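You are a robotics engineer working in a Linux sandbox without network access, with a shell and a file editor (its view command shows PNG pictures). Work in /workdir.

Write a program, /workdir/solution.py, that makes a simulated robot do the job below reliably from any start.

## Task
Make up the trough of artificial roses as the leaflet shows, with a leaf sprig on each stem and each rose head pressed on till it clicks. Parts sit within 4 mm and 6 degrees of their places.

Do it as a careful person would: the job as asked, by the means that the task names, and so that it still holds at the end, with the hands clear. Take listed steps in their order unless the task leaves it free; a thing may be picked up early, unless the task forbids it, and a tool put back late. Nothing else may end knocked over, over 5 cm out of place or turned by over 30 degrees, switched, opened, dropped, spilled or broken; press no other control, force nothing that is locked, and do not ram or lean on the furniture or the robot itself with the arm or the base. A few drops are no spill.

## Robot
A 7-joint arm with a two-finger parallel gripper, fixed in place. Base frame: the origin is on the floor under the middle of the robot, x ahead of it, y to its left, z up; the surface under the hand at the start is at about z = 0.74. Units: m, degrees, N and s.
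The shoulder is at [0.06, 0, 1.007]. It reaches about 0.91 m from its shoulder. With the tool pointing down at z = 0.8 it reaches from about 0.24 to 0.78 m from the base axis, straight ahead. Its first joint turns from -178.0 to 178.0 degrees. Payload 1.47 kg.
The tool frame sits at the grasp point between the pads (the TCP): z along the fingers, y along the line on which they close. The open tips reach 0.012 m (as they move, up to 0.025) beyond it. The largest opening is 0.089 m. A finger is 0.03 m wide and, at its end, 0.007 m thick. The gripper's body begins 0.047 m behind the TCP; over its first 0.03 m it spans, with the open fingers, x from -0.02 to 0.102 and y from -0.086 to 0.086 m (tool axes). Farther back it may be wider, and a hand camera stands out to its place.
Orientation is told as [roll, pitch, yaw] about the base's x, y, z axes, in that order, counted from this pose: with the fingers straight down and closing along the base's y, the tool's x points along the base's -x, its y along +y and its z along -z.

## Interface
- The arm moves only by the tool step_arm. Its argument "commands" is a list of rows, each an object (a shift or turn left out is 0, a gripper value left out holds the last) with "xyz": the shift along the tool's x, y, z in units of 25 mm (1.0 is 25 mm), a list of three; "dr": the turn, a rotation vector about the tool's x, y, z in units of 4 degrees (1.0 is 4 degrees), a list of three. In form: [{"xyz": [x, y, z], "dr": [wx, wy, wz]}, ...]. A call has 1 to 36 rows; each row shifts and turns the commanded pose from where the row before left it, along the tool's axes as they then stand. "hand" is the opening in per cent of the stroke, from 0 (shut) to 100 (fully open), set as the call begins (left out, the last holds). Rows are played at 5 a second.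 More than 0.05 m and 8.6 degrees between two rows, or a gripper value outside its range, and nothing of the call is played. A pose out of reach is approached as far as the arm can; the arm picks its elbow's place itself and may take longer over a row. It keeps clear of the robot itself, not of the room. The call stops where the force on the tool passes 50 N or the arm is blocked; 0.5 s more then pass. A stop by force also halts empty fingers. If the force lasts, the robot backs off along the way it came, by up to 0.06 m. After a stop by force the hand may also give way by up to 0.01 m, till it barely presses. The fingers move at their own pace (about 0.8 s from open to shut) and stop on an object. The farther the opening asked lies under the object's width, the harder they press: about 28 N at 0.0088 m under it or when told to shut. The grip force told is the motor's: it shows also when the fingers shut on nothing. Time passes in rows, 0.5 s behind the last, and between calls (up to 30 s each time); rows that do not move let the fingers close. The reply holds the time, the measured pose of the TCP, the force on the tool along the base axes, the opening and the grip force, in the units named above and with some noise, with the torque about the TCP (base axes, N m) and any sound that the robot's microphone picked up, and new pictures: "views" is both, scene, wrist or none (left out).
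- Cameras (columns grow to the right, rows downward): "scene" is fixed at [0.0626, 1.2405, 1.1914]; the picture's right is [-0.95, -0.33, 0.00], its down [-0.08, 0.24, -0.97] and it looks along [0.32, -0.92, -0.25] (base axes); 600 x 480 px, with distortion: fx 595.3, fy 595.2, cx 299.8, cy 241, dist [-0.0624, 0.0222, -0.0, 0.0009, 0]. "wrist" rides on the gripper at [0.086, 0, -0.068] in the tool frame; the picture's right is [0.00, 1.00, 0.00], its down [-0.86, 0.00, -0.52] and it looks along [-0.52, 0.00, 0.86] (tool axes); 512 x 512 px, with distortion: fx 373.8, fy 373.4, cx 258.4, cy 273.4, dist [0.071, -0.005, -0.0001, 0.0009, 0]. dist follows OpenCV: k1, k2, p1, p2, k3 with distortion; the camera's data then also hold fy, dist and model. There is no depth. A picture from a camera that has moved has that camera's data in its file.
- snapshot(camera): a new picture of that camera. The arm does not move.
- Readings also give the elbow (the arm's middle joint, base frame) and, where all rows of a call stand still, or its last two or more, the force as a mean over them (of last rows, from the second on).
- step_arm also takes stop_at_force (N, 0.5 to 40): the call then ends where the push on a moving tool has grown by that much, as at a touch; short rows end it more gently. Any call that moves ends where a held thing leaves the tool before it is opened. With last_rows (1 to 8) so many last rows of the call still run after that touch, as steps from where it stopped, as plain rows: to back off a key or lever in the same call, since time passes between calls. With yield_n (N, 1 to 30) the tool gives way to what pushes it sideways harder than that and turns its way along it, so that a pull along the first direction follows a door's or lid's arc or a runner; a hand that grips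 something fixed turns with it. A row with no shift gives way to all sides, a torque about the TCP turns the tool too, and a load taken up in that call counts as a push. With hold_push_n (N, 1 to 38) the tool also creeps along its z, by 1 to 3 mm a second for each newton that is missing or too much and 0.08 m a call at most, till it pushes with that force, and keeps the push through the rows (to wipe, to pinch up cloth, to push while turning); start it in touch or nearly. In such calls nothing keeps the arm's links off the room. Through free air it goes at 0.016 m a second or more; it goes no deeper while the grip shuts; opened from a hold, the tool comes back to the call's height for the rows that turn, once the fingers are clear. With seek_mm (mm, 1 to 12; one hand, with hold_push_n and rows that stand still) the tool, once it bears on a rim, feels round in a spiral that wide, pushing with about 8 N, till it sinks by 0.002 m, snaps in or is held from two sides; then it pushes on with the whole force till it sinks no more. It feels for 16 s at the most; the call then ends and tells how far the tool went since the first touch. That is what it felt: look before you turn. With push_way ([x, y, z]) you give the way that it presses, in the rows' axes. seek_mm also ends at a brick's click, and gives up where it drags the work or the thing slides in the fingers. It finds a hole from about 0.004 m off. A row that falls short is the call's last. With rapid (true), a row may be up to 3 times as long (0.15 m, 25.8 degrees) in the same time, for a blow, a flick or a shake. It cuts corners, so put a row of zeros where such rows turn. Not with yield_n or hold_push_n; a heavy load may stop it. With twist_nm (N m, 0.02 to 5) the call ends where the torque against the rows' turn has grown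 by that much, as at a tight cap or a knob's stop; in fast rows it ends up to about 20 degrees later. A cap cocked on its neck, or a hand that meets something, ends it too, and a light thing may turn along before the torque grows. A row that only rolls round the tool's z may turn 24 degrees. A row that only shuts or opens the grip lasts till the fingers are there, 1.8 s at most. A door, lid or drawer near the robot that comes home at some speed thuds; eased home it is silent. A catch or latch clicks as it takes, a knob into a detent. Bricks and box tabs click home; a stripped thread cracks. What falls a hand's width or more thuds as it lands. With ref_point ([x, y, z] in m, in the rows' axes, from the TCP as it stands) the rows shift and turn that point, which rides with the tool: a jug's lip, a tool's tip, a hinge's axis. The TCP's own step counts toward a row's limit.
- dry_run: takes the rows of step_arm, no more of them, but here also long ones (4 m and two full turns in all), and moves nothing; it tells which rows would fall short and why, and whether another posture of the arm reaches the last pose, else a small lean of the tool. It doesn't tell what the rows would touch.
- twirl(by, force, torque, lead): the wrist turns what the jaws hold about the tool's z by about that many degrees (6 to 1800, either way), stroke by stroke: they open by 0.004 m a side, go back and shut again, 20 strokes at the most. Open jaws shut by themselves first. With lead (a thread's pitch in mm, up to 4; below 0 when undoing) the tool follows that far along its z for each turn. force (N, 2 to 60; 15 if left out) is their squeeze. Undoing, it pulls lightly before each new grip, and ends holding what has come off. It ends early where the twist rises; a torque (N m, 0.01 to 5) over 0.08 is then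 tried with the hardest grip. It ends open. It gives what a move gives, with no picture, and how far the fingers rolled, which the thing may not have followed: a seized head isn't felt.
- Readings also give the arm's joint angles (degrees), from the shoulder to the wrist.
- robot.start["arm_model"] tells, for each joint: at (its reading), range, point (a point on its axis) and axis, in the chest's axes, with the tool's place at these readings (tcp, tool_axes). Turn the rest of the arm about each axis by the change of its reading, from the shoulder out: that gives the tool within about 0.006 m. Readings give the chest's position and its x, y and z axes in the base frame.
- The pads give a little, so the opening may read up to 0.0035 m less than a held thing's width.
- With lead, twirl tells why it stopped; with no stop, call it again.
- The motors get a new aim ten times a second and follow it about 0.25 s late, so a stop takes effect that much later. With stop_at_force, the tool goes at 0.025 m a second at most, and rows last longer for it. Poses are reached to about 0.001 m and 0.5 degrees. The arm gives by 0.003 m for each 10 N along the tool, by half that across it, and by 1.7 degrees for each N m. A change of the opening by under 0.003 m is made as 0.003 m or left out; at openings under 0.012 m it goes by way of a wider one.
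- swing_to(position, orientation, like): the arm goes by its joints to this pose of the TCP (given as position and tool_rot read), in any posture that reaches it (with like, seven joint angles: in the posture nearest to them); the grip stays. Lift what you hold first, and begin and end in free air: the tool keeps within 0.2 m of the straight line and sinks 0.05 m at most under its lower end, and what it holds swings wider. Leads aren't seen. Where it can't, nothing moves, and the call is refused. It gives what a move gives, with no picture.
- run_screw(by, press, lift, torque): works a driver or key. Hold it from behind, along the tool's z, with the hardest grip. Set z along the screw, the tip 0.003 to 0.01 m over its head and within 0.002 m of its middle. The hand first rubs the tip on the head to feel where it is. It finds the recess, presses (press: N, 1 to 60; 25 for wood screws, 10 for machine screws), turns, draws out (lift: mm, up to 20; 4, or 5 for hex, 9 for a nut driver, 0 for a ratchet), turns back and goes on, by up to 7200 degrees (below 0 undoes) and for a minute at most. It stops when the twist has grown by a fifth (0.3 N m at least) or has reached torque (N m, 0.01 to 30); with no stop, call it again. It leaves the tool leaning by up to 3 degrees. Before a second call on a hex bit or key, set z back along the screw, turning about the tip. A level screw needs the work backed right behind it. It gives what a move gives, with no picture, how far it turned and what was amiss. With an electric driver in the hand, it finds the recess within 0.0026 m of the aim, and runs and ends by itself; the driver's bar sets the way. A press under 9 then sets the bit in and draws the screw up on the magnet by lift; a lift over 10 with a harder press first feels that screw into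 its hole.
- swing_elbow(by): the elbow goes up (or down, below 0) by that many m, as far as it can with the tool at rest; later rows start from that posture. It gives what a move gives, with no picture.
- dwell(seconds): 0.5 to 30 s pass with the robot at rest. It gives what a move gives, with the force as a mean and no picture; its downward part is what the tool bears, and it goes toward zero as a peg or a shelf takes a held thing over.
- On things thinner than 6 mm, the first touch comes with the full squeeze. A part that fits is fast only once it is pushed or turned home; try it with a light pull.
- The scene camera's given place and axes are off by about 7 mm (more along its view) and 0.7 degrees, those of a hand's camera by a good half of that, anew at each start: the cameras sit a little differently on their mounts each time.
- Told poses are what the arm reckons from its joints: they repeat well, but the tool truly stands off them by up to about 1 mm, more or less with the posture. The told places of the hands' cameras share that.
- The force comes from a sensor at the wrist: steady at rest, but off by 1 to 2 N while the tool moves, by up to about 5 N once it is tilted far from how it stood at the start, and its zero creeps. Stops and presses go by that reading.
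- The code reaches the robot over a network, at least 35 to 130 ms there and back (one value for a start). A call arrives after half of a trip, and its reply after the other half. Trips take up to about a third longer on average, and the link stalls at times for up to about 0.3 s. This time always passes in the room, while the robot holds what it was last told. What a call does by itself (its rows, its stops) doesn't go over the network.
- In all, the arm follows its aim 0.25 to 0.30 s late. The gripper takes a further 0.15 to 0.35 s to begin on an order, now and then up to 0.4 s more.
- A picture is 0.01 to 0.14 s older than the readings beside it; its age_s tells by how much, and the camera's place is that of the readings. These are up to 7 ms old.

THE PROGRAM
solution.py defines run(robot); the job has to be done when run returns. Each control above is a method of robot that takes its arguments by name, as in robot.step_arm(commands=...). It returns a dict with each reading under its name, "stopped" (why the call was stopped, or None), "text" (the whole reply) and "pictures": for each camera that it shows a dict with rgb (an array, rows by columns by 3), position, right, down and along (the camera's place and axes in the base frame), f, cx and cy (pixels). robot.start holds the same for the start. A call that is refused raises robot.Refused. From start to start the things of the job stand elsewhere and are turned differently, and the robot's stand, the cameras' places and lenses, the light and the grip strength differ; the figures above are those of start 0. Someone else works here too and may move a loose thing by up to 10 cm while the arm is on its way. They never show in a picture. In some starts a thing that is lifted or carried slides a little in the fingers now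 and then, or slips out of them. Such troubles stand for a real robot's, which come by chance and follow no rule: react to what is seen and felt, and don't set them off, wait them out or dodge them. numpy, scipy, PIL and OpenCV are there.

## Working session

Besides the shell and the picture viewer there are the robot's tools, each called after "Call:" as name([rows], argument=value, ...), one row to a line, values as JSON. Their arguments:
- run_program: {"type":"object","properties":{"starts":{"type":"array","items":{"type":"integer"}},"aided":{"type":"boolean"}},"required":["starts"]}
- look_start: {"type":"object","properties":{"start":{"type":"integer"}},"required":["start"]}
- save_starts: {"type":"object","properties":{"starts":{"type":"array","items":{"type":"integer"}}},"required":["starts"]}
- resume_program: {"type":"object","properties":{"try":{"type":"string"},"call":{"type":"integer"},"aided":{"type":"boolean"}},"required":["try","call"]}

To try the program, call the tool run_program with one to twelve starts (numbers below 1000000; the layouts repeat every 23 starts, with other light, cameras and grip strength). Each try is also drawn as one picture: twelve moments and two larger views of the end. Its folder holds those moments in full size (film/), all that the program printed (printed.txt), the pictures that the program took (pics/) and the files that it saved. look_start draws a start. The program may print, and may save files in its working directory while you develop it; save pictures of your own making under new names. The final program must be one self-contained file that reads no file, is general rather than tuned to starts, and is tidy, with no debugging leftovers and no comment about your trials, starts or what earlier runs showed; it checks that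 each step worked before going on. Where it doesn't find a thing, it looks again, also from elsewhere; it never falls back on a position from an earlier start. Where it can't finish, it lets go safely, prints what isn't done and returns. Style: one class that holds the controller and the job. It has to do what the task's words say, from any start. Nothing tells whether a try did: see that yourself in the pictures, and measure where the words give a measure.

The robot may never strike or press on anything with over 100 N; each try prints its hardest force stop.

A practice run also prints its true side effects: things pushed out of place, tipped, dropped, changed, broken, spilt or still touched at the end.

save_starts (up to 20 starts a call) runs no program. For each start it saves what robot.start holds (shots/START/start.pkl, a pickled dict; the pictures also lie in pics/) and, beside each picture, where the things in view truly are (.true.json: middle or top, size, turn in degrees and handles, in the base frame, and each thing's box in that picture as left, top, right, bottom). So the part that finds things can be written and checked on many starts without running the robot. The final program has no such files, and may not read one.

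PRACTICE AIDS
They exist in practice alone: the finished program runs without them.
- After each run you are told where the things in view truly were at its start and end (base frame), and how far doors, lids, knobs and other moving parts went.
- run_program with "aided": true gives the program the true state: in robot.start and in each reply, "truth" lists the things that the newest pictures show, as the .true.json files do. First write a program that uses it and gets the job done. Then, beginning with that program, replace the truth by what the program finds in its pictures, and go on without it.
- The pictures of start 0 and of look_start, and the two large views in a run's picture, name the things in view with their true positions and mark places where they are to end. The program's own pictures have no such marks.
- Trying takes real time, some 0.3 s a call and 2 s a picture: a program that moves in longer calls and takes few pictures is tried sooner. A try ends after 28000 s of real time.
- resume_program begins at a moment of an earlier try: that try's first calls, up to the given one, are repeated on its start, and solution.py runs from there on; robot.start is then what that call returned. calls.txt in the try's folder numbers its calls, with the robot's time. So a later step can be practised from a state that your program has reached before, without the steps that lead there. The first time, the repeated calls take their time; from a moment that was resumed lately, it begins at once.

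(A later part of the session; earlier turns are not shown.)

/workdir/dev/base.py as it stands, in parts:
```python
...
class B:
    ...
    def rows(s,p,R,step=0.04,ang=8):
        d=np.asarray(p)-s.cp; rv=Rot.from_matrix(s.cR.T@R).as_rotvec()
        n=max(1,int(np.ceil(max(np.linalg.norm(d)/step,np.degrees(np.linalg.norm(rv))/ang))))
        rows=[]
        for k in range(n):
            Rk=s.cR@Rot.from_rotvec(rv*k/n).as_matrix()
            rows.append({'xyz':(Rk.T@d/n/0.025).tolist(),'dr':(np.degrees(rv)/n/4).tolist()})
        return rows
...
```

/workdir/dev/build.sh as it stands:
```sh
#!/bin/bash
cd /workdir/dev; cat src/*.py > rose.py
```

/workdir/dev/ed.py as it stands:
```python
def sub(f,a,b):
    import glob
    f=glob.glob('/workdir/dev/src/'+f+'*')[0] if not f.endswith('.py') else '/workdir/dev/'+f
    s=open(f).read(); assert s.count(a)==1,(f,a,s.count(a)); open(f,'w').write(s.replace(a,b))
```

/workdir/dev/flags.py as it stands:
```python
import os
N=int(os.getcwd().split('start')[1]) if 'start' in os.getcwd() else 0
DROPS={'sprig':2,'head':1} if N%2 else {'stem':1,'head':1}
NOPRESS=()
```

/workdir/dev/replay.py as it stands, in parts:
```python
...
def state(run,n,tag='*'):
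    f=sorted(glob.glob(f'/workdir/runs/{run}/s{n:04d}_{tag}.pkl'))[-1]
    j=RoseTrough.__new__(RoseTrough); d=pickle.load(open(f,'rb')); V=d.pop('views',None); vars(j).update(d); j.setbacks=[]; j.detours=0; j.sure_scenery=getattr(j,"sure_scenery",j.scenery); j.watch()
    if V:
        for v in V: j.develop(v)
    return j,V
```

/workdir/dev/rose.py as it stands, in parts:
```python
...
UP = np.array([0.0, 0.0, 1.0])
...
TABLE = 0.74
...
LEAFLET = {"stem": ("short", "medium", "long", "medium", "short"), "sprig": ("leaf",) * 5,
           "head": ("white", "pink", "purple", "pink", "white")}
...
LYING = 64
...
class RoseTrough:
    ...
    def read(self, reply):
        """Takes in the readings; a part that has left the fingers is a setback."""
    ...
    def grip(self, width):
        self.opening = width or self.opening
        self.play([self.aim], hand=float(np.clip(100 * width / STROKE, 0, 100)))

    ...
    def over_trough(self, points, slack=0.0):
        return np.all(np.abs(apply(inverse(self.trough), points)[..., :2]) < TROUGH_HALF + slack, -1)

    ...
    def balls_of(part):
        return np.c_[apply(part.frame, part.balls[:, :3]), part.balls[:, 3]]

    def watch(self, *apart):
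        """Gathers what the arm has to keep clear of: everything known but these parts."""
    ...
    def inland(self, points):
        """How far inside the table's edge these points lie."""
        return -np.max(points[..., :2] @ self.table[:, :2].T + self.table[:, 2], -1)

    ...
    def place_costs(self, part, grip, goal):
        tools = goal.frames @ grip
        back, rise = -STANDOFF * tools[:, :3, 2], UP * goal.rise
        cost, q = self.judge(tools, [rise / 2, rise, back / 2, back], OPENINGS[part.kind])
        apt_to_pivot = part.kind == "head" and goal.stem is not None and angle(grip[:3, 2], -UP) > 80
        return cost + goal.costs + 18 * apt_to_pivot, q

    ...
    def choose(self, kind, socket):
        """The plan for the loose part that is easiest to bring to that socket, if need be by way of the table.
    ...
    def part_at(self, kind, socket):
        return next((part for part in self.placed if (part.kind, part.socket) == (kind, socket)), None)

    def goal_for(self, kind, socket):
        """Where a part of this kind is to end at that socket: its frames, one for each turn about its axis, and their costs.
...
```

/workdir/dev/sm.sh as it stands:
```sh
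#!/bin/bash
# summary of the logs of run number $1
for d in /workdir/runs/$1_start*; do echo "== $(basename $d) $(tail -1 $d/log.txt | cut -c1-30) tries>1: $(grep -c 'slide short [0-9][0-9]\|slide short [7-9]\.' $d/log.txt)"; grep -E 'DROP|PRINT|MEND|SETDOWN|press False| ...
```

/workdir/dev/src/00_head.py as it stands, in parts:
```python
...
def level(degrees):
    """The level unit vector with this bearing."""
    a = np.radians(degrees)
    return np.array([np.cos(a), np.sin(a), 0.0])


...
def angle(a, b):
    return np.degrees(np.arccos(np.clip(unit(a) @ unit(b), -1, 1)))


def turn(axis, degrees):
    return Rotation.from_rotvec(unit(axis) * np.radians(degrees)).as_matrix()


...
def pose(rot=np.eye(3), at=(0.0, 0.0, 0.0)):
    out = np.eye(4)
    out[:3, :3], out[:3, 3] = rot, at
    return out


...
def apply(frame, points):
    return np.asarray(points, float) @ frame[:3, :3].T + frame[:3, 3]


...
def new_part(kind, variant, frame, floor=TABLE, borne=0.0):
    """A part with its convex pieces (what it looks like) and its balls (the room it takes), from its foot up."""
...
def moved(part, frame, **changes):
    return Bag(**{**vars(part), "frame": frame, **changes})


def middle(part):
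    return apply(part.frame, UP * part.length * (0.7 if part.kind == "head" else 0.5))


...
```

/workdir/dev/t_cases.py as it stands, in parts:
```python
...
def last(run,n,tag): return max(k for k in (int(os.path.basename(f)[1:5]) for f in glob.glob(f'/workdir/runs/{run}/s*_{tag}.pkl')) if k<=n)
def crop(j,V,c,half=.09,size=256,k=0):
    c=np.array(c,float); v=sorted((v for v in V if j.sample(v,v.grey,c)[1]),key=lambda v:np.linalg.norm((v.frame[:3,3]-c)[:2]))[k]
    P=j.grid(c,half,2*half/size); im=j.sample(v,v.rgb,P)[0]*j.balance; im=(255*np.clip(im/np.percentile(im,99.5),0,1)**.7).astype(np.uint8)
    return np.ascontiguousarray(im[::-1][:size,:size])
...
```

```bash
cd /workdir/dev; cat > t_seq.py <<'E'
"""planning-only run of the whole sequence; args: half (0/1), number of parts moved at random, seed"""
from t_cases import *
L={}
for d in sorted(glob.glob('/workdir/runs/0[12]*_start*')):
    F=sorted(glob.glob(d+'/s*_choose.pkl'))
    if F and int(d.split('/')[-1][:3])>=16: L[int(d.split('start')[1])%23]=(d.split('/')[-1],int(F[0].split('/')[-1][1:5]))
half,nm,seed=map(int,sys.argv[1:4]); rng=np.random.default_rng(seed); only=list(map(int,sys.argv[4:]))
def rest(p,rot,xy):
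    P=np.vstack([q for _,q in p.pieces])-UP*p.length/2
    return pose(rot,np.r_[xy,TABLE-np.min(P@rot[2])])@pose(at=-UP*p.length/2)
for lay in only or sorted(L)[half::2]:
    run,n=L[lay]; j,_=state(run,n,'choose'); out=[]; t=time.time(); worst=0
    if len(j.loose)!=15: print(lay,'only',len(j.loose)); continue
    for p in rng.permutation([p for p in j.loose if p.kind!='stem'])[:nm]:
        f=p.frame; j.watch(p)
        for _ in range(200):
            p.frame=rest(p,turn(UP,rng.uniform(0,360)),middle(moved(p,f))[:2]+level(rng.uniform(0,360))[:2]*rng.uniform(.03,.1)); B=j.balls_of(p)
            if (j.obstacles.query(B[:,:3])[0]-B[:,3]).min()>.02 and not j.over_trough(B[:,:3]).any() and j.inland(B[:,:3]).min()>.02 and np.linalg.norm(middle(p)[:2]-j.shoulder[:2])<.82: break
        else: p.frame=f
    for kind in LEAFLET:
      for k in (0,4,1,3,2):
        j.detours=0
        for _ in range(5):
            try: pl=j.choose(kind,k)
            except RuntimeError as e: out.append(f'NONE {kind}{k} {[middle(p).round(2).tolist() for p in j.loose if (p.kind,p.variant)==(kind,LEAFLET[kind][k])]}'); break
            p=pl.part; j.watch(p,pl.goal.stem); f=pl.goal.frames[j.place_costs(p,pl.grip,pl.goal)[0].argmin()]
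            if pl.goal.socket is not None:
                j.loose=[q for q in j.loose if q is not p]; j.placed.append(moved(p,j.goal_for(kind,k).frames[0],socket=k))
                if pl.cost>8: out.append('%s%d c%.0f th%.0f'%(kind,k,pl.cost,angle(pl.grip[:3,2],-UP)))
                break
            a=angle(f[:3,2],UP); j.detours+=1; out.append('%s%d:%s->table c%.0f th%.0f a%.0f'%(kind,k,p.name,pl.cost,angle(pl.grip[:3,2],-UP),a))
            b=0 if a<5 or p.kind=='sprig' else 64; p.frame=rest(p,turn(np.cross(f[:3,2],UP) if a>1 else [1,0,0],a-b)@f[:3,:3],apply(f,UP*p.length/2)[:2])
        if not j.part_at(kind,k): j.placed.append(moved(new_part(kind,LEAFLET[kind][k],np.eye(4)),j.goal_for(kind,k).frames[0],socket=k))
    print(lay,'%.0fs'%(time.time()-t),'|'.join(out),flush=True)
E
cat > seq.sh <<'E'
#!/bin/bash
export OMP_NUM_THREADS=1 OPENBLAS_NUM_THREADS=1; cd /workdir/dev; ./build.sh
python3 t_seq.py 0 "$@" > /tmp/a 2>&1 & python3 t_seq.py 1 "$@" > /tmp/b 2>&1; wait; cat /tmp/a /tmp/b | cut -c1-220
E
chmod +x seq.sh; time ./seq.sh 0 0
```

```text
0 23s 
2 121s head3:pink head->table c23 th120 a85
4 19s 
6 77s head3:pink head->table c18 th105 a64
8 11s 
10 57s 
12 17s 
14 16s 
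17 12s 
19 15s 
22 26s 
1 60s head3:pink head->table c23 th130 a85
3 14s 
5 17s 
7 69s 
9 11s 
11 18s 
13 26s 
15 17s 
18 22s 
21 12s 
real	6m35.431s
user	10m56.322s
sys	0m0.395s
```

```bash
cd /workdir/dev; (./seq.sh 7 1 > /tmp/seq1; ./seq.sh 7 2 > /tmp/seq2) > /dev/null 2>&1 &
cd /workdir/runs; for s in 34 35 36 47 48; do echo "== $s"; grep -E "DROP|PRINT|SETDOWN|MEND|bold|MAP" 023_start$s/log.txt | grep -v "let fall" | sed 's/ cam .*//; s/ @.*//' | cut -c1-150 | tail -n +2 | head -9; done
```

```text
== 34
93 126s DROP short stem [0.299 0.482 0.826]
178 196s MAP 40 loose 15 [('short stem', [0.24, 0.49, 0.77], 0.93, 85)]
432 548s PRINT setback: the leaf sprig has moved away from the fingers 
490 599s MAP 27 loose 9 []
671 838s DROP white head [0.287 0.51  0.885]
757 911s MAP 40 loose 5 [('white head', [0.29, 0.51, 0.78], 0.68, 1)]
820 1013s PRINT setback: the white head is no longer where it was 
878 1073s MAP 27 loose 4 [('white head', [0.29, 0.5, 0.78], 0.72, 0)]
888 1101s PRINT setback: the white head is no longer where it was 
== 35
275 326s DROP leaf sprig [0.239 0.611 0.901]
344 380s MAP 32 loose 10 [('leaf sprig', [0.31, 0.67, 0.75], 0.97, 179)]
444 533s DROP leaf sprig [0.361 0.524 0.898]
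490 575s MAP 21 loose 8 []
592 719s PRINT setback: something is in the fingers' way to the leaf sprig 
661 777s MAP 32 loose 6 [('leaf sprig', [0.31, 0.67, 0.75], 0.98, 179)]
676 824s PRINT setback: the fingers did not close on the leaf sprig 
723 868s MAP 21 loose 6 []
745 921s PRINT setback: the fingers did not close on the leaf sprig 
== 36
164 210s DROP medium stem [0.25  0.554 0.841]
241 273s MAP 36 loose 13 [('medium stem', [0.37, 0.58, 0.75], 1.0, 89)]
582 771s DROP white head [0.264 0.564 0.903]
635 819s MAP 24 loose 5 [('white head', [0.28, 0.61, 0.75], 0.89, 178)]
684 898s PRINT setback: the white head can't be gripped where it lies 
759 987s MAP 36 loose 4 [('white head', [0.28, 0.61, 0.75], 0.93, 178)]
759 987s PRINT setback: the white head can't be gripped where it lies 
809 1062s MAP 24 loose 4 [('white head', [0.28, 0.61, 0.75], 0.92, 178)]
809 1062s PRINT setback: the white head can't be gripped where it lies 
== 47
158 166s MAP 40 loose 15 [('pink head', [0.23, 0.79, 0.76], 0.92, 179)]
366 444s DROP leaf sprig [0.483 0.375 0.909]
418 490s MAP 24 loose 8 [('pink head', [0.23, 0.79, 0.76], 0.91, 179)]
502 586s MAP 40 loose 9 [('pink head', [0.23, 0.79, 0.76], 0.91, 179)]
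640 780s DROP leaf sprig [0.344 0.336 0.914]
693 826s MAP 24 loose 6 [('leaf sprig', [0.44, 0.36, 0.75], 0.89, 59), ('pink head', [0.23, 0.79, 0.76], 0.94, 179)]
777 911s MAP 40 loose 7 [('leaf sprig', [0.44, 0.36, 0.75], 0.89, 59), ('pink head', [0.23, 0.79, 0.76], 0.94, 179)]
817 986s PRINT setback: the leaf sprig can't be gripped where it lies 
867 1039s MAP 24 loose 5 [('leaf sprig', [0.44, 0.36, 0.75], 0.88, 59), ('pink head', [0.23, 0.79, 0.76], 0.91, 179)]
== 48
97 122s DROP short stem [0.383 0.442 0.819]
182 189s MAP 40 loose 15 [('short stem', [0.46, 0.51, 0.75], 0.88, 88), ('pink head', [0.39, 0.65, 0.75], 0.95, 178)]
236 309s PRINT setback: there is no clear way 
712 883s DROP pink head [0.31  0.423 0.868]
772 938s MAP 27 loose 3 [('pink head', [0.39, 0.65, 0.76], 0.91, 178), ('pink head', [0.26, 0.44, 0.76], 0.88, 179)]
789 988s SETDOWN pink head
878 1100s MAP 40 loose 3 [('pink head', [0.51, 0.14, 0.76], 0.95, 66), ('pink head', [0.26, 0.43, 0.76], 0.91, 180)]
932 1190s PLAN pink head socket None [0.255 0.435 0.755] cost 29.8 theta 150 19s bold
932 1190s PLAN pink head socket None [0.255 0.435 0.755] cost 29.8 theta 150 58s bold
```

```bash
cd /workdir/dev; python3 - <<'E'
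from t_cases import *
ims=[]
for run,n,c in (('023_start34',878,[.291,.507,.78]),('023_start35',723,[.30,.67,.75]),('023_start36',759,[.284,.613,.76]),('023_start47',777,[.443,.363,.75])):
    j,V=state(run,last(run,n,'map'),'map'); ims.append(crop(j,V,c,.12,300))
R='/workdir/runs/'
def pad(f):
    im=cv2.imread(glob.glob(R+f)[0])[:,:,::-1]; return cv2.resize(im,None,fx=300/256,fy=300/256)
top=np.hstack(ims); rows=[top]
for f in ('023_start34/o0888_exam*','023_start35/o067[0-9]_exam*'):
    im=pad(f); rows.append(np.pad(im,((0,0),(0,1200-im.shape[1]),(0,0))))
cv2.imwrite('a.png',np.vstack(rows)[:,:,::-1])
E
awk '$1>=575 && $1<=800' ../runs/023_start35/log.txt | grep -v MAP | cut -c1-125 | head -24; awk '$1>=809 && $1<=890' ../runs/023_start34/log.txt | grep -E "PLAN|exam" | cut -c1-125
```

```text
580 696s CHECK True leaf sprig 3 b0.94 off [0.6 -0.1 1.1] err[0.1 -0.7 1.3] tilt0.7/0 yaw0.1 yawoff -0.2
580 696s PLAN leaf sprig socket None [0.309 0.667 0.752] cost 31.5 theta 130 7s 
590 713s  examine 4 leaf sprig b0.98 err[-0.8 -0.9 1.2] tilt179.1/180 yaw-0.1
592 719s     step_arm stopped in row 17: the force on the tool changed by as much as was ask [-0.5, 0.4, 0.7]
592 719s PRINT setback: something is in the fingers' way to the leaf sprig 
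661 777s PLAN leaf sprig socket None [0.307 0.669 0.751] cost 32.5 theta 130 8s 
672 817s  examine 4 leaf sprig b0.97 err[0.2 -1.0 2.4] tilt179.1/180 yaw0.3
675 823s  atgrasp b0.97 [-0.9 1.1 0.2] err[0.3 -0.9 2.6] tilt179.2/180 yaw0.3
676 824s PRINT setback: the fingers did not close on the leaf sprig 
723 868s PLAN leaf sprig socket 2 [0.302 0.671 0.752] cost 4.4 theta 0 1s 
731 895s  examine 3 leaf sprig b0.97 err[0.7 -0.7 1.8] tilt178.8/180 yaw0.9
731 895s PLAN leaf sprig socket None [0.303 0.671 0.752] cost 34.6 theta 130 9s 
741 913s  examine 4 leaf sprig b0.98 err[0.3 -1.1 2.1] tilt179.1/180 yaw0.5
744 919s  atgrasp b0.95 [-1.8 2.4 0.3] err[0.4 -0.7 2.4] tilt179.1/180 yaw-0.4
745 921s PRINT setback: the fingers did not close on the leaf sprig 
810 999s PLAN white head socket 4 [0.292 0.506 0.781] cost 6.4 theta 30 7s 
820 1013s  examine 4 white head b0.68 err[1.0 -1.1 0.6] tilt0.9/13
878 1073s PLAN white head socket 4 [0.292 0.505 0.782] cost 4.1 theta 30 7s 
888 1101s  examine 4 white head b0.72 err[1.4 -2.1 0.7] tilt0.5/13
```

View /workdir/dev/a.png

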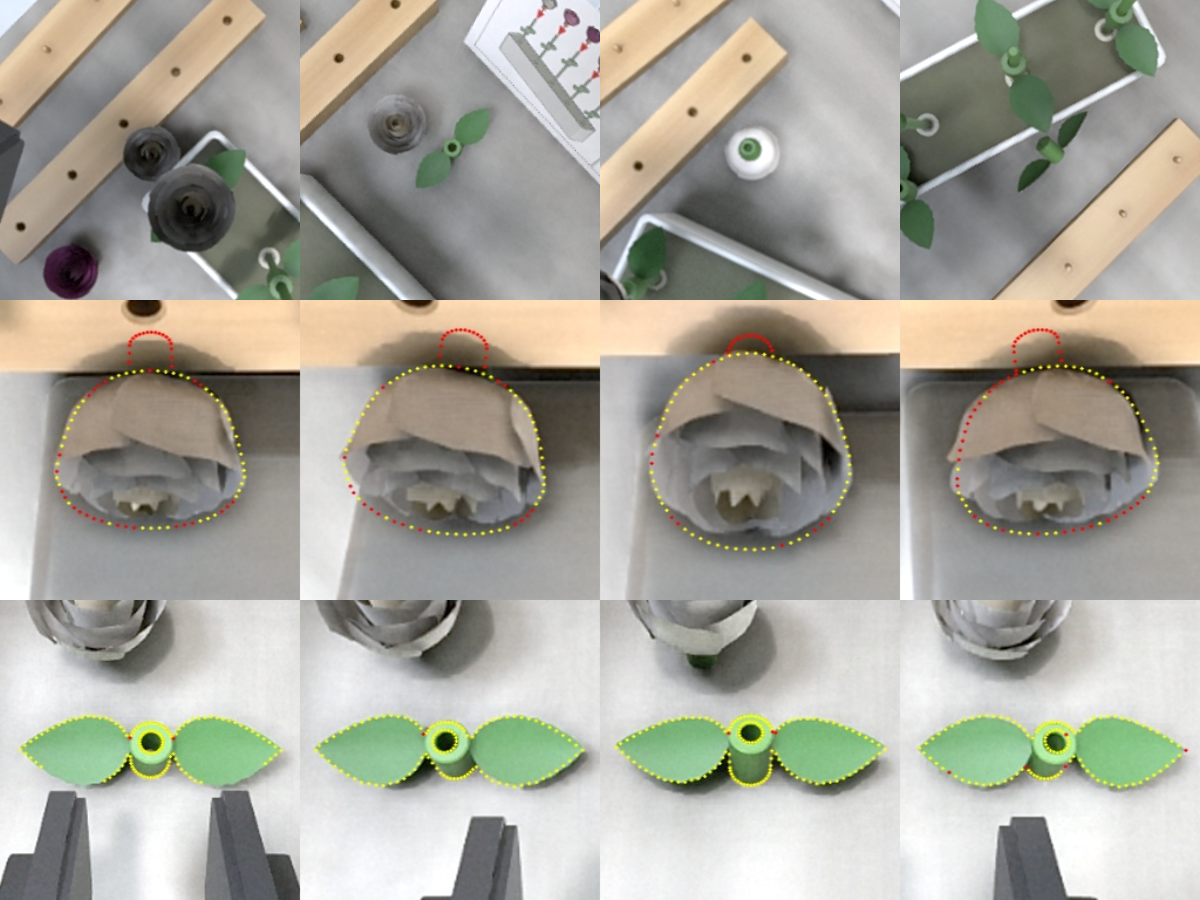

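```bash
sleep 500; cat /tmp/seq1 | grep -v "s $"; echo; cat /tmp/a /tmp/b | grep -v "s $" | cut -c1-200
```

```text
2 110s head3:pink head->table c23 th120 a85
6 67s head3:pink head->table c18 th105 a64

2 108s head3:pink head->table c23 th120 a85
7 54s NONE head3 [[0.38, 0.75, 0.77]]
```

```bash
sleep 200; wc -l /tmp/seq1 /tmp/seq2; cat /tmp/seq2 | grep -v "s $" | cut -c1-200; cd /workdir/dev; python3 - <<'E'
from ed import sub
sub('70','for tilt in (0, 10, 20, 30, 40, 50, 60, 75, 90, 105, 120, 130, 140, 150):','for tilt in (0, 10, 20, 30, 40, 50, 60, 75, 90, 105, 120, 130, 140, 150, 165, 180):')
sub('70','for side in {1, -1 if tilt else 1}:','for side in {1, -1 if tilt % 180 else 1}:')
sub('80','(0, LYING, 85, 100, 110), ())','(0, LYING, 85, 100, 110, 125, 180), ())')
sub('80','if best.borne < (0.66 if part.socket is None else 0.45):','if best.borne < (0.45 if part.socket is not None else 0.55 if self.setbacks else 0.66):')
E
./build.sh; python3 - <<'E'
from t_cases import *
run='023_start36'; j,_=state(run,last(run,759,'choose'),'choose'); t=time.time()
try: pl=j.choose('head',4); print(pl.cost,angle(pl.grip[:3,2],-UP),pl.goal.socket,time.time()-t)
except RuntimeError as e: print(e,time.time()-t)
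E
```

```text
 21 /tmp/seq1
 21 /tmp/seq2
 42 total
2 108s head3:pink head->table c23 th120 a85
6 67s head3:pink head->table c18 th105 a64
7 54s NONE head3 [[0.38, 0.75, 0.77]]
29.010085103742316 180.0 None 22.280775785446167
```

```bash
cd /workdir/dev; printf 'DROPS={}\nNOPRESS=()\n' > flags.py; ./build.sh; python3 -c "import harness"; rm -rf src_v4; cp -r src src_v4
cat > ck.py <<'E'
"""checks the end state of tries from pasted-free data: uses the last truth in the harness log"""
E
rm ck.py
```

```text
(no output)
```

Call:
run_program(starts=[39,43,53,54,55,56,60,63], aided=true)

```text
start 39: the program ran to its end; ended at 991 s after 839 calls; force stops 0; side effects: none; picture: runs/024_start39/film.png
truly, at the start (base frame, m): white flower trough middle [0.392, 0.388, 0.777], turned 135.0 degrees; short stem middle [0.252, 0.6, 0.814], turned -44.0 degrees; leaf sprig middle [0.497, 0.108, 0.75], turned 109.0 degrees; medium stem middle [0.294, 0.643, 0.826], turned -44.0 degrees; leaf sprig middle [0.504, 0.436, 0.75], turned -91.0 degrees; long stem middle [0.378, 0.73, 0.839], turned -44.0 degrees; leaf sprig middle [0.537, 0.529, 0.75], turned -57.0 degrees; medium stem middle [0.336, 0.686, 0.826], turned -44.0 degrees; leaf sprig middle [0.408, 0.53, 0.75], turned 23.0 degrees; short stem middle [0.208, 0.556, 0.813], turned -44.0 degrees; leaf sprig middle [0.553, 0.191, 0.764], turned 103.0 degrees; white rose head middle [0.241, 0.745, 0.762], turned 60.0 degrees; pink rose head middle [0.271, 0.33, 0.762], turned -4.0 degrees; purple rose head middle [0.1, 0.592, 0.776], turned 115.0 degrees; pink rose head middle [0.337, 0.784, 0.762], turned -60.0 degrees; white rose head middle [0.154, 0.669, 0.762], turned 157.0 degrees
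truly, at the end (base frame, m): white flower trough middle [0.393, 0.388, 0.777], turned 135.0 degrees; short stem middle [0.294, 0.488, 0.841], turned -59.0 degrees; leaf sprig middle [0.344, 0.438, 0.886], turned -137.0 degrees; medium stem middle [0.442, 0.339, 0.854], turned -74.0 degrees; leaf sprig middle [0.49, 0.288, 0.861], turned -136.0 degrees; long stem middle [0.393, 0.388, 0.866], turned -60.0 degrees; leaf sprig middle [0.295, 0.487, 0.861], turned 45.0 degrees; medium stem middle [0.344, 0.438, 0.854], turned -59.0 degrees; leaf sprig middle [0.442, 0.339, 0.886], turned 45.0 degrees; leaf sprig middle [0.393, 0.388, 0.911], turned -137.0 degrees; white rose head middle [0.295, 0.488, 0.919], turned 75.0 degrees; pink rose head middle [0.442, 0.339, 0.944], turned -20.0 degrees; purple rose head middle [0.392, 0.388, 0.969], turned 69.0 degrees; pink rose head middle [0.344, 0.438, 0.944], turned -76.0 degrees; white rose head middle [0.491, 0.289, 0.919], turned 112.0 degrees; leaf peg board middle [0.605, 0.264, 0.752], turned -45.0 degrees
setback: the leaf sprig has moved away from the fingers
the trough is made up

start 43: the program ran to its end; ended at 827 s after 742 calls; force stops 0; side effects: none; picture: runs/024_start43/film.png
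truly, at the start (base frame, m): white flower trough middle [0.587, 0.137, 0.777], turned -93.0 degrees; short stem middle [0.489, 0.393, 0.814], turned -91.0 degrees; leaf sprig middle [0.464, 0.112, 0.75], turned 129.0 degrees; medium stem middle [0.549, 0.392, 0.826], turned -91.0 degrees; leaf sprig middle [0.547, -0.147, 0.75], turned 161.0 degrees; long stem middle [0.669, 0.39, 0.839], turned -91.0 degrees; leaf sprig middle [0.42, 0.014, 0.75], turned 132.0 degrees; medium stem middle [0.609, 0.391, 0.826], turned -91.0 degrees; leaf sprig middle [0.708, 0.197, 0.75], turned -153.0 degrees; short stem middle [0.427, 0.395, 0.813], turned -91.0 degrees; leaf sprig middle [0.797, -0.102, 0.75], turned 92.0 degrees; white rose head middle [0.487, 0.232, 0.762], turned 39.0 degrees; pink rose head middle [0.385, 0.474, 0.762], turned -139.0 degrees; purple rose head middle [0.413, 0.21, 0.762], turned -146.0 degrees; pink rose head middle [0.691, 0.315, 0.762], turned 14.0 degrees; white rose head middle [0.432, 0.315, 0.762], turned 119.0 degrees
truly, at the end (base frame, m): white flower trough middle [0.587, 0.137, 0.777], turned -93.0 degrees; short stem middle [0.593, 0.277, 0.841], turned -108.0 degrees; leaf sprig middle [0.583, 0.066, 0.886], turned 177.0 degrees; medium stem middle [0.59, 0.207, 0.854], turned -109.0 degrees; leaf sprig middle [0.59, 0.207, 0.886], turned 178.0 degrees; long stem middle [0.587, 0.137, 0.866], turned -109.0 degrees; leaf sprig middle [0.579, -0.003, 0.861], turned 178.0 degrees; medium stem middle [0.583, 0.067, 0.854], turned -136.0 degrees; leaf sprig middle [0.593, 0.276, 0.861], turned 177.0 degrees; short stem middle [0.58, -0.003, 0.841], turned -140.0 degrees; leaf sprig middle [0.587, 0.136, 0.911], turned 176.0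 degrees; white rose head middle [0.593, 0.276, 0.919], turned 22.0 degrees; pink rose head middle [0.583, 0.067, 0.944], turned 173.0 degrees; purple rose head middle [0.587, 0.137, 0.969], turned -164.0 degrees; pink rose head middle [0.59, 0.207, 0.944], turned 11.0 degrees; white rose head middle [0.58, -0.003, 0.919], turned 72.0 degrees
the trough is made up

start 53: the program ran to its end; ended at 888 s after 737 calls; force stops 0; side effects: none; picture: runs/024_start53/film.png
truly, at the start (base frame, m): white flower trough middle [0.351, 0.449, 0.777], turned -45.0 degrees; short stem middle [0.174, 0.577, 0.814], turned -44.0 degrees; leaf sprig middle [0.379, 0.197, 0.75], turned -131.0 degrees; medium stem middle [0.216, 0.62, 0.826], turned -44.0 degrees; leaf sprig middle [0.628, 0.213, 0.75], turned 113.0 degrees; long stem middle [0.299, 0.706, 0.839], turned -44.0 degrees; leaf sprig middle [0.325, 0.247, 0.75], turned 44.0 degrees; medium stem middle [0.257, 0.663, 0.826], turned -44.0 degrees; leaf sprig middle [0.6, 0.348, 0.764], turned 158.0 degrees; short stem middle [0.13, 0.533, 0.813], turned -44.0 degrees; leaf sprig middle [0.426, 0.568, 0.75], turned -120.0 degrees; white rose head middle [0.24, 0.361, 0.762], turned 8.0 degrees; pink rose head middle [0.147, 0.455, 0.762], turned -137.0 degrees; purple rose head middle [0.108, 0.609, 0.776], turned 37.0 degrees; pink rose head middle [0.296, 0.795, 0.762], turned 150.0 degrees; white rose head middle [0.148, 0.653, 0.776], turned 117.0 degrees
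truly, at the end (base frame, m): white flower trough middle [0.351, 0.449, 0.777], turned -45.0 degrees; short stem middle [0.252, 0.548, 0.841], turned -60.0 degrees; leaf sprig middle [0.449, 0.35, 0.861], turned -136.0 degrees; medium stem middle [0.301, 0.498, 0.854], turned -59.0 degrees; leaf sprig middle [0.4, 0.399, 0.886], turned -136.0 degrees; long stem middle [0.352, 0.449, 0.867], turned -58.0 degrees; leaf sprig middle [0.252, 0.548, 0.861], turned 44.0 degrees; medium stem middle [0.4, 0.399, 0.854], turned -74.0 degrees; leaf sprig middle [0.352, 0.448, 0.911], turned -136.0 degrees; short stem middle [0.449, 0.35, 0.841], turned -92.0 degrees; leaf sprig middle [0.301, 0.498, 0.886], turned -135.0 degrees; white rose head middle [0.45, 0.35, 0.919], turned -23.0 degrees; pink rose head middle [0.302, 0.498, 0.944], turned -151.0 degrees; purple rose head middle [0.353, 0.449, 0.969], turned 6.0 degrees; pink rose head middle [0.4, 0.399, 0.944], turned -180.0 degrees; white rose head middle [0.252, 0.548, 0.919], turned 102.0 degrees
the trough is made up

start 54: the program ran to its end; ended at 833 s after 727 calls; force stops 0; side effects: none; picture: runs/024_start54/film.png
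truly, at the start (base frame, m): white flower trough middle [0.295, 0.332, 0.777], turned -38.0 degrees; short stem middle [0.191, 0.522, 0.814], turned -45.0 degrees; leaf sprig middle [0.437, 0.376, 0.75], turned -83.0 degrees; medium stem middle [0.234, 0.565, 0.826], turned -45.0 degrees; leaf sprig middle [0.504, 0.462, 0.75], turned -102.0 degrees; long stem middle [0.32, 0.65, 0.839], turned -45.0 degrees; leaf sprig middle [0.495, 0.273, 0.751], turned 149.0 degrees; medium stem middle [0.277, 0.607, 0.826], turned -45.0 degrees; leaf sprig middle [0.566, 0.353, 0.75], turned 57.0 degrees; short stem middle [0.147, 0.479, 0.813], turned -45.0 degrees; leaf sprig middle [0.677, 0.33, 0.75], turned 53.0 degrees; white rose head middle [0.395, 0.495, 0.762], turned 96.0 degrees; pink rose head middle [0.036, 0.478, 0.762], turned -68.0 degrees; purple rose head middle [0.36, 0.602, 0.762], turned -154.0 degrees; pink rose head middle [0.315, 0.539, 0.762], turned -131.0 degrees; white rose head middle [0.443, 0.555, 0.762], turned 121.0 degrees
truly, at the end (base frame, m): white flower trough middle [0.295, 0.332, 0.777], turned -38.0 degrees; short stem middle [0.184, 0.417, 0.841], turned -53.0 degrees; leaf sprig middle [0.239, 0.374, 0.886], turned -129.0 degrees; medium stem middle [0.24, 0.374, 0.854], turned -53.0 degrees; leaf sprig middle [0.406, 0.246, 0.861], turned -127.0 degrees; long stem middle [0.294, 0.331, 0.866], turned -52.0 degrees; leaf sprig middle [0.184, 0.416, 0.861], turned -126.0 degrees; medium stem middle [0.351, 0.289, 0.854], turned -67.0 degrees; leaf sprig middle [0.351, 0.289, 0.886], turned 52.0 degrees; short stem middle [0.406, 0.247, 0.841], turned -82.0 degrees; leaf sprig middle [0.294, 0.331, 0.911], turned 53.0 degrees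; white rose head middle [0.406, 0.246, 0.919], turned 74.0 degrees; pink rose head middle [0.24, 0.374, 0.944], turned -92.0 degrees; purple rose head middle [0.294, 0.331, 0.969], turned -160.0 degrees; pink rose head middle [0.351, 0.289, 0.944], turned -153.0 degrees; white rose head middle [0.184, 0.417, 0.919], turned 144.0 degrees
the trough is made up

start 55: the program ran to its end; ended at 1029 s after 825 calls; force stops 0; side effects: none; picture: runs/024_start55/film.png
truly, at the start (base frame, m): white flower trough middle [0.467, 0.464, 0.777], turned -24.0 degrees; short stem middle [0.231, 0.53, 0.814], turned -39.0 degrees; leaf sprig middle [0.405, 0.179, 0.75], turned 87.0 degrees; medium stem middle [0.27, 0.577, 0.826], turned -39.0 degrees; leaf sprig middle [0.542, 0.128, 0.75], turned 83.0 degrees; long stem middle [0.346, 0.669, 0.839], turned -39.0 degrees; leaf sprig middle [0.653, 0.199, 0.75], turned -58.0 degrees; medium stem middle [0.308, 0.623, 0.826], turned -39.0 degrees; leaf sprig middle [0.298, 0.354, 0.75], turned -26.0 degrees; short stem middle [0.191, 0.483, 0.813], turned -39.0 degrees; leaf sprig middle [0.392, 0.301, 0.75], turned -121.0 degrees; white rose head middle [0.236, 0.433, 0.762], turned 31.0 degrees; pink rose head middle [0.042, 0.485, 0.762], turned -82.0 degrees; purple rose head middle [0.216, 0.663, 0.776], turned -157.0 degrees; pink rose head middle [0.308, 0.785, 0.762], turned -144.0 degrees; white rose head middle [0.115, 0.427, 0.762], turned 48.0 degrees
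truly, at the end (base frame, m): white flower trough middle [0.467, 0.464, 0.777], turned -24.0 degrees; short stem middle [0.595, 0.408, 0.841], turned -77.0 degrees; leaf sprig middle [0.467, 0.464, 0.911], turned 66.0 degrees; medium stem middle [0.403, 0.493, 0.854], turned -47.0 degrees; leaf sprig middle [0.531, 0.436, 0.886], turned 67.0 degrees; long stem middle [0.467, 0.464, 0.866], turned -64.0 degrees; leaf sprig middle [0.403, 0.492, 0.886], turned 67.0 degrees; medium stem middle [0.531, 0.436, 0.854], turned -64.0 degrees; leaf sprig middle [0.595, 0.407, 0.861], turned 67.0 degrees; short stem middle [0.339, 0.521, 0.841], turned -47.0 degrees; leaf sprig middle [0.339, 0.521, 0.861], turned -112.0 degrees; white rose head middle [0.595, 0.407, 0.919], turned -8.0 degrees; pink rose head middle [0.403, 0.493, 0.944], turned -121.0 degrees; purple rose head middle [0.468, 0.464, 0.969], turned 180.0 degrees; pink rose head middle [0.531, 0.436, 0.944], turned -168.0 degrees; white rose head middle [0.339, 0.521, 0.919], turned 24.0 degrees
setback: the leaf sprig has moved away from the fingers
the trough is made up

start 56: the program ran to its end; ended at 973 s after 829 calls; force stops 0; side effects: none; picture: runs/024_start56/film.png
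truly, at the start (base frame, m): white flower trough middle [0.428, 0.491, 0.777], turned -48.0 degrees; short stem middle [0.191, 0.593, 0.814], turned -45.0 degrees; leaf sprig middle [0.457, 0.193, 0.75], turned 147.0 degrees; medium stem middle [0.234, 0.636, 0.826], turned -45.0 degrees; leaf sprig middle [0.544, 0.187, 0.75], turned 140.0 degrees; long stem middle [0.32, 0.72, 0.839], turned -45.0 degrees; leaf sprig middle [0.385, 0.371, 0.75], turned 100.0 degrees; medium stem middle [0.277, 0.678, 0.826], turned -45.0 degrees; leaf sprig middle [0.272, 0.397, 0.75], turned -155.0 degrees; short stem middle [0.147, 0.55, 0.813], turned -45.0 degrees; leaf sprig middle [0.636, 0.445, 0.75], turned -153.0 degrees; white rose head middle [0.309, 0.808, 0.762], turned 3.0 degrees; pink rose head middle [0.027, 0.577, 0.762], turned -97.0 degrees; purple rose head middle [0.14, 0.654, 0.776], turned 35.0 degrees; pink rose head middle [0.443, 0.654, 0.762], turned 42.0 degrees; white rose head middle [0.18, 0.495, 0.762], turned 73.0 degrees
truly, at the end (base frame, m): white flower trough middle [0.428, 0.491, 0.777], turned -48.0 degrees; short stem middle [0.334, 0.594, 0.841], turned -63.0 degrees; leaf sprig middle [0.476, 0.438, 0.886], turned -138.0 degrees; medium stem middle [0.381, 0.543, 0.854], turned -63.0 degrees; leaf sprig middle [0.521, 0.386, 0.861], turned -138.0 degrees; long stem middle [0.427, 0.491, 0.866], turned -62.0 degrees; leaf sprig middle [0.381, 0.543, 0.886], turned 42.0 degrees; medium stem middle [0.475, 0.438, 0.854], turned -63.0 degrees; leaf sprig middle [0.334, 0.594, 0.861], turned -137.0 degrees; short stem middle [0.521, 0.387, 0.841], turned -94.0 degrees; leaf sprig middle [0.427, 0.491, 0.911], turned -138.0 degrees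; white rose head middle [0.521, 0.386, 0.919], turned -31.0 degrees; pink rose head middle [0.477, 0.438, 0.944], turned -144.0 degrees; purple rose head middle [0.427, 0.491, 0.969], turned 1.0 degrees; pink rose head middle [0.381, 0.543, 0.944], turned 39.0 degrees; white rose head middle [0.334, 0.594, 0.919], turned 56.0 degrees
setback: the leaf sprig has moved away from the fingers
the trough is made up

start 60: the program ran to its end; ended at 810 s after 728 calls; force stops 0; side effects: none; picture: runs/024_start60/film.png
truly, at the start (base frame, m): white flower trough middle [0.234, 0.489, 0.777], turned 39.0 degrees; short stem middle [0.116, 0.511, 0.814], turned -46.0 degrees; leaf sprig middle [0.41, 0.393, 0.75], turned 47.0 degrees; medium stem middle [0.159, 0.553, 0.826], turned -46.0 degrees; leaf sprig middle [0.357, 0.268, 0.75], turned -34.0 degrees; long stem middle [0.246, 0.636, 0.839], turned -46.0 degrees; leaf sprig middle [0.643, 0.365, 0.75], turned -123.0 degrees; medium stem middle [0.202, 0.595, 0.826], turned -46.0 degrees; leaf sprig middle [0.313, 0.152, 0.75], turned 140.0 degrees; short stem middle [0.071, 0.469, 0.813], turned -46.0 degrees; leaf sprig middle [0.5, 0.381, 0.75], turned -45.0 degrees; white rose head middle [0.241, 0.76, 0.762], turned -65.0 degrees; pink rose head middle [0.212, 0.287, 0.762], turned -48.0 degrees; purple rose head middle [0.052, 0.571, 0.776], turned 29.0 degrees; pink rose head middle [0.156, 0.662, 0.776], turned 41.0 degrees; white rose head middle [0.099, 0.608, 0.776], turned 109.0 degrees
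truly, at the end (base frame, m): white flower trough middle [0.234, 0.489, 0.777], turned 39.0 degrees; short stem middle [0.342, 0.577, 0.841], turned -67.0 degrees; leaf sprig middle [0.342, 0.577, 0.861], turned 128.0 degrees; medium stem middle [0.288, 0.533, 0.854], turned -51.0 degrees; leaf sprig middle [0.288, 0.532, 0.886], turned -51.0 degrees; long stem middle [0.235, 0.489, 0.866], turned -52.0 degrees; leaf sprig middle [0.126, 0.399, 0.861], turned -51.0 degrees; medium stem middle [0.18, 0.444, 0.854], turned -51.0 degrees; leaf sprig middle [0.235, 0.488, 0.911], turned -51.0 degrees; short stem middle [0.126, 0.4, 0.841], turned -53.0 degrees; leaf sprig middle [0.18, 0.443, 0.886], turned -51.0 degrees; white rose head middle [0.343, 0.577, 0.919], turned -84.0 degrees; pink rose head middle [0.181, 0.444, 0.944], turned -37.0 degrees; purple rose head middle [0.235, 0.489, 0.969], turned 8.0 degrees; pink rose head middle [0.288, 0.533, 0.944], turned 20.0 degrees; white rose head middle [0.126, 0.4, 0.919], turned 104.0 degrees
the trough is made up

start 63: the program ran to its end; ended at 818 s after 737 calls; force stops 0; side effects: none; picture: runs/024_start63/film.png
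truly, at the start (base frame, m): white flower trough middle [0.548, 0.089, 0.777], turned -88.0 degrees; short stem middle [0.428, 0.305, 0.814], turned -89.0 degrees; leaf sprig middle [0.365, 0.216, 0.75], turned 128.0 degrees; medium stem middle [0.489, 0.306, 0.826], turned -89.0 degrees; leaf sprig middle [0.375, -0.044, 0.75], turned 16.0 degrees; long stem middle [0.609, 0.309, 0.839], turned -89.0 degrees; leaf sprig middle [0.409, -0.203, 0.75], turned -103.0 degrees; medium stem middle [0.549, 0.308, 0.826], turned -89.0 degrees; leaf sprig middle [0.656, 0.057, 0.75], turned -150.0 degrees; short stem middle [0.367, 0.305, 0.813], turned -89.0 degrees; leaf sprig middle [0.673, -0.1, 0.75], turned -95.0 degrees; white rose head middle [0.647, 0.385, 0.776], turned 141.0 degrees; pink rose head middle [0.343, 0.402, 0.762], turned 4.0 degrees; purple rose head middle [0.445, 0.094, 0.762], turned 58.0 degrees; pink rose head middle [0.448, 0.239, 0.762], turned -59.0 degrees; white rose head middle [0.544, 0.431, 0.762], turned -64.0 degrees
truly, at the end (base frame, m): white flower trough middle [0.548, 0.089, 0.777], turned -88.0 degrees; short stem middle [0.543, 0.229, 0.841], turned -104.0 degrees; leaf sprig middle [0.549, 0.018, 0.886], turned -179.0 degrees; medium stem middle [0.546, 0.159, 0.854], turned -103.0 degrees; leaf sprig middle [0.552, -0.051, 0.861], turned -1.0 degrees; long stem middle [0.548, 0.089, 0.866], turned -102.0 degrees; leaf sprig middle [0.543, 0.229, 0.861], turned 1.0 degrees; medium stem middle [0.55, 0.019, 0.854], turned -117.0 degrees; leaf sprig middle [0.549, 0.089, 0.911], turned -179.0 degrees; short stem middle [0.552, -0.051, 0.841], turned -147.0 degrees; leaf sprig middle [0.546, 0.158, 0.886], turned 1.0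 degrees; white rose head middle [0.552, -0.051, 0.919], turned 97.0 degrees; pink rose head middle [0.55, 0.019, 0.944], turned -54.0 degrees; purple rose head middle [0.548, 0.089, 0.969], turned 29.0 degrees; pink rose head middle [0.546, 0.159, 0.944], turned -103.0 degrees; white rose head middle [0.544, 0.229, 0.919], turned -78.0 degrees
the trough is made up
```

```bash
cd /workdir/dev; ./sm.sh 024 120 5; cat > st.py <<'E'
import re,glob,sys,numpy as np
from collections import defaultdict
D=defaultdict(list)
for r in sys.argv[1:]:
  for f in sorted(glob.glob(f'/workdir/runs/{r}_*/log.txt')):
    kind=None; last=None
    for l in open(f):
        m=re.search(r'PLAN \w+ (\w+)',l)
        if m: kind=m[1]
        m=re.search(r'examine \d (\w+ \w+) b(\S+)',l)
        if m: D['exam '+(m[1] if 'head' in m[1] else m[1].split()[1])].append(float(m[2]))
        m=re.search(r'atgrasp b(\S+)',l)
        if m: D['atgrasp '+kind].append(float(m[1]))
        m=re.search(r' stem \d b(\S+)',l)
        if m: D['refit'].append(float(m[1]))
        m=re.search(r'CHECK (\w+) (\w+) (\w+) \d b(\S+)',l)
        if m and m[1]=='True': D['check '+m[3]].append(float(m[4]))
        m=re.search(r'slide short (\S+)',l)
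        if m: D['short '+kind].append(float(m[1]))
        m=re.search(r'press (\w+) (\d+)',l)
        if m: D['press '+m[1]].append(float(m[2]))
        m=re.search(r'held b(\S+)',l)
        if m: D['held '+kind].append(float(m[1]))
for k,v in sorted(D.items()): v=np.sort(v); print(k,len(v),v[:5],np.median(v),v[-4:])
E
python3 st.py 022 024
```

```text
== 024_start39 839 991s END 341 MB tries>1: 0
318 393s PRINT setback: the leaf sprig has moved away from the fingers 
== 024_start43 742 827s END 341 MB tries>1: 0
== 024_start53 737 888s END 329 MB tries>1: 1
== 024_start54 727 833s END 340 MB tries>1: 0
== 024_start55 825 1028s END 341 MB tries>1: 0
312 406s PRINT setback: the leaf sprig has moved away from the fingers 
== 024_start56 829 973s END 330 MB tries>1: 0
317 381s PRINT setback: the leaf sprig has moved away from the fingers 
== 024_start60 728 810s END 315 MB tries>1: 0
728 810s CHECK False leaf sprig 1 b0.93 off [-0.4 -0.4 1.2] err[0.6 0.1 1.3] tilt0.3/0 yaw-0.0 yawoff -0.5
== 024_start63 737 818s END 341 MB tries>1: 0
atgrasp head 52 [0.49 0.59 0.63 0.68 0.72] 0.855 [0.94 0.96 0.97 0.98]
atgrasp sprig 53 [0.07 0.18 0.24 0.76 0.93] 0.99 [1. 1. 1. 1.]
check head 100 [0.65 0.66 0.67 0.68 0.71] 0.9 [0.97 0.98 0.99 0.99]
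check sprig 98 [0.51 0.51 0.53 0.54 0.56] 0.875 [0.95 0.95 0.96 0.97]
check stem 50 [0.95 0.95 0.96 0.96 0.96] 0.98 [1. 1. 1. 1.]
exam pink head 25 [0.81 0.87 0.88 0.93 0.93] 0.94 [0.97 0.97 0.97 0.99]
exam purple head 10 [0.93 0.94 0.96 0.97 0.97] 0.97 [0.98 0.98 0.98 0.98]
exam sprig 54 [0.88 0.93 0.94 0.95 0.96] 0.99 [1. 1. 1. 1.]
exam stem 50 [0.92 0.92 0.93 0.93 0.94] 0.96 [1. 1. 1. 1.]
exam white head 20 [0.71 0.76 0.81 0.82 0.84] 0.89 [0.93 0.95 0.95 0.95]
held head 206 [0.49 0.51 0.52 0.59 0.59] 0.9 [1. 1. 1. 1.]
held sprig 151 [0.73 0.77 0.79 0.8  0.8 ] 0.96 [1. 1. 1. 1.]
held stem 153 [0.78 0.83 0.86 0.86 0.87] 0.98 [1. 1. 1. 1.]
press True 50 [11. 13. 14. 15. 15.] 16.0 [18. 18. 18. 19.]
refit 150 [0.48 0.49 0.51 0.52 0.52] 0.97 [1. 1. 1. 1.]
short head 50 [1.2 1.3 1.9 2.1 2.1] 3.0 [4.4 4.5 5.2 5.6]
short sprig 51 [0.1 0.2 0.4 0.5 0.6] 1.5 [ 2.8  3.   3.1 61. ]
short stem 53 [-0.9 -0.5 -0.3 -0.1 -0.1] 0.5 [ 5.7 33.8 33.9 34.3]
```

```bash
cd /workdir/runs; grep -h "CHECK True.*head" 02[234]*/log.txt 018*/log.txt | sed 's/.*off \[//; s/\].*//' | awk '{d=sqrt($1*$1+$2*$2); printf "%.1f\n", d}' | sort -n | tail -12 | tr '\n' ' '; echo; grep -E "CHECK.*(head|sprig|stem) [13] " 023_start47/log.txt | cut -c1-120; python3 - <<'E'
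import re,glob
v=[]
for f in glob.glob('/workdir/runs/0[12]*/log.txt'):
    if int(f.split('/')[3][:3])<17: continue
    kind=None; L=open(f).read().split('\n')
    for i,l in enumerate(L):
        m=re.search(r'PLAN \w+ (\w+)',l)
        if m: kind=m[1]
        m=re.search(r'slide short (\S+)',l)
        if m and kind=='head' and float(m[1])>4.4: v.append((float(m[1]),'Y' if any('press True' in x for x in L[i:i+3]) else ''))
print(' '.join('%.1f%s'%x for x in sorted(v)))
E
```

```text
2.5 2.5 2.6 2.7 2.7 2.7 3.0 3.2 3.7 3.7 4.9 10.3 
273 332s CHECK True medium stem 1 b1.00 off [0.8 0.5 1.5] err[-0.4 -1.3 1.5] tilt0.2/0 
310 374s CHECK True medium stem 3 b0.98 off [0.1 0.4 2.3] err[-0.5 -0.5 2.4] tilt0.2/0 
623 759s CHECK True leaf sprig 1 b0.87 off [0.3 0.1 1.9] err[-0.1 -0.7 2.3] tilt0.5/0 yaw0.1 yawoff -1.9
817 986s CHECK True leaf sprig 3 b0.87 off [1.3 0.8 1.4] err[-0.2 -1.3 1.9] tilt0.8/1 yaw-0.3 yawoff -1.3
1375 1630s CHECK True pink head 1 b0.98 off [0.2 0.8 2.0] err[0.4 -0.3 2.0] tilt0.5/0 
1687 2054s CHECK True pink head 3 b0.90 off [1.0 1.3 0.6] err[0.4 -1.6 0.7] tilt0.8/0 
1701 2067s CHECK True leaf sprig 1 b0.69 off [0.1 -1.5 1.0] err[0.4 -0.9 1.1] tilt0.6/1 yaw0.3 yawoff -1.7
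1701 2067s CHECK True leaf sprig 3 b0.65 off [0.9 0.3 1.6] err[-0.1 -0.7 1.7] tilt0.8/0 yaw-0.6 yawoff -1.6
1701 2067s CHECK True pink head 1 b0.88 off [-0.3 -2.7 2.3] err[0.1 -0.6 2.4] tilt0.7/1 
1701 2067s CHECK True pink head 3 b0.91 off [0.6 0.8 3.6] err[0.5 -0.9 3.6] tilt0.9/0 
1848 2254s CHECK True leaf sprig 1 b0.64 off [0.2 -1.4 1.2] err[0.4 -1.1 1.1] tilt0.9/1 yaw0.4 yawoff -1.7
1848 2254s CHECK True leaf sprig 3 b0.66 off [0.9 0.1 1.1] err[-0.2 -0.6 0.9] tilt0.7/0 yaw-0.6 yawoff -1.6
1848 2254s CHECK True pink head 1 b0.91 off [-0.3 -2.7 2.7] err[0.3 -0.5 2.6] tilt1.5/1 
1848 2254s CHECK True pink head 3 b0.88 off [0.6 0.7 3.5] err[0.5 -0.9 3.3] tilt1.4/0 
4.5Y 4.5Y 4.6Y 4.7Y 5.0Y 5.2 5.2Y 5.3 5.3Y 5.5Y 5.6Y 5.7 6.0Y 11.2 11.2 11.4 11.9 11.9 12.1 12.1 12.1 12.1 12.2 12.3 12.3 12.3 12.4 12.5 12.5 13.2 13.9 13.9 14.0 14.1 14.2 14.2 14.2 14.3 14.3 14.4 14.5 14.5 14.5 14.6 14.7 14.8 14.9
```

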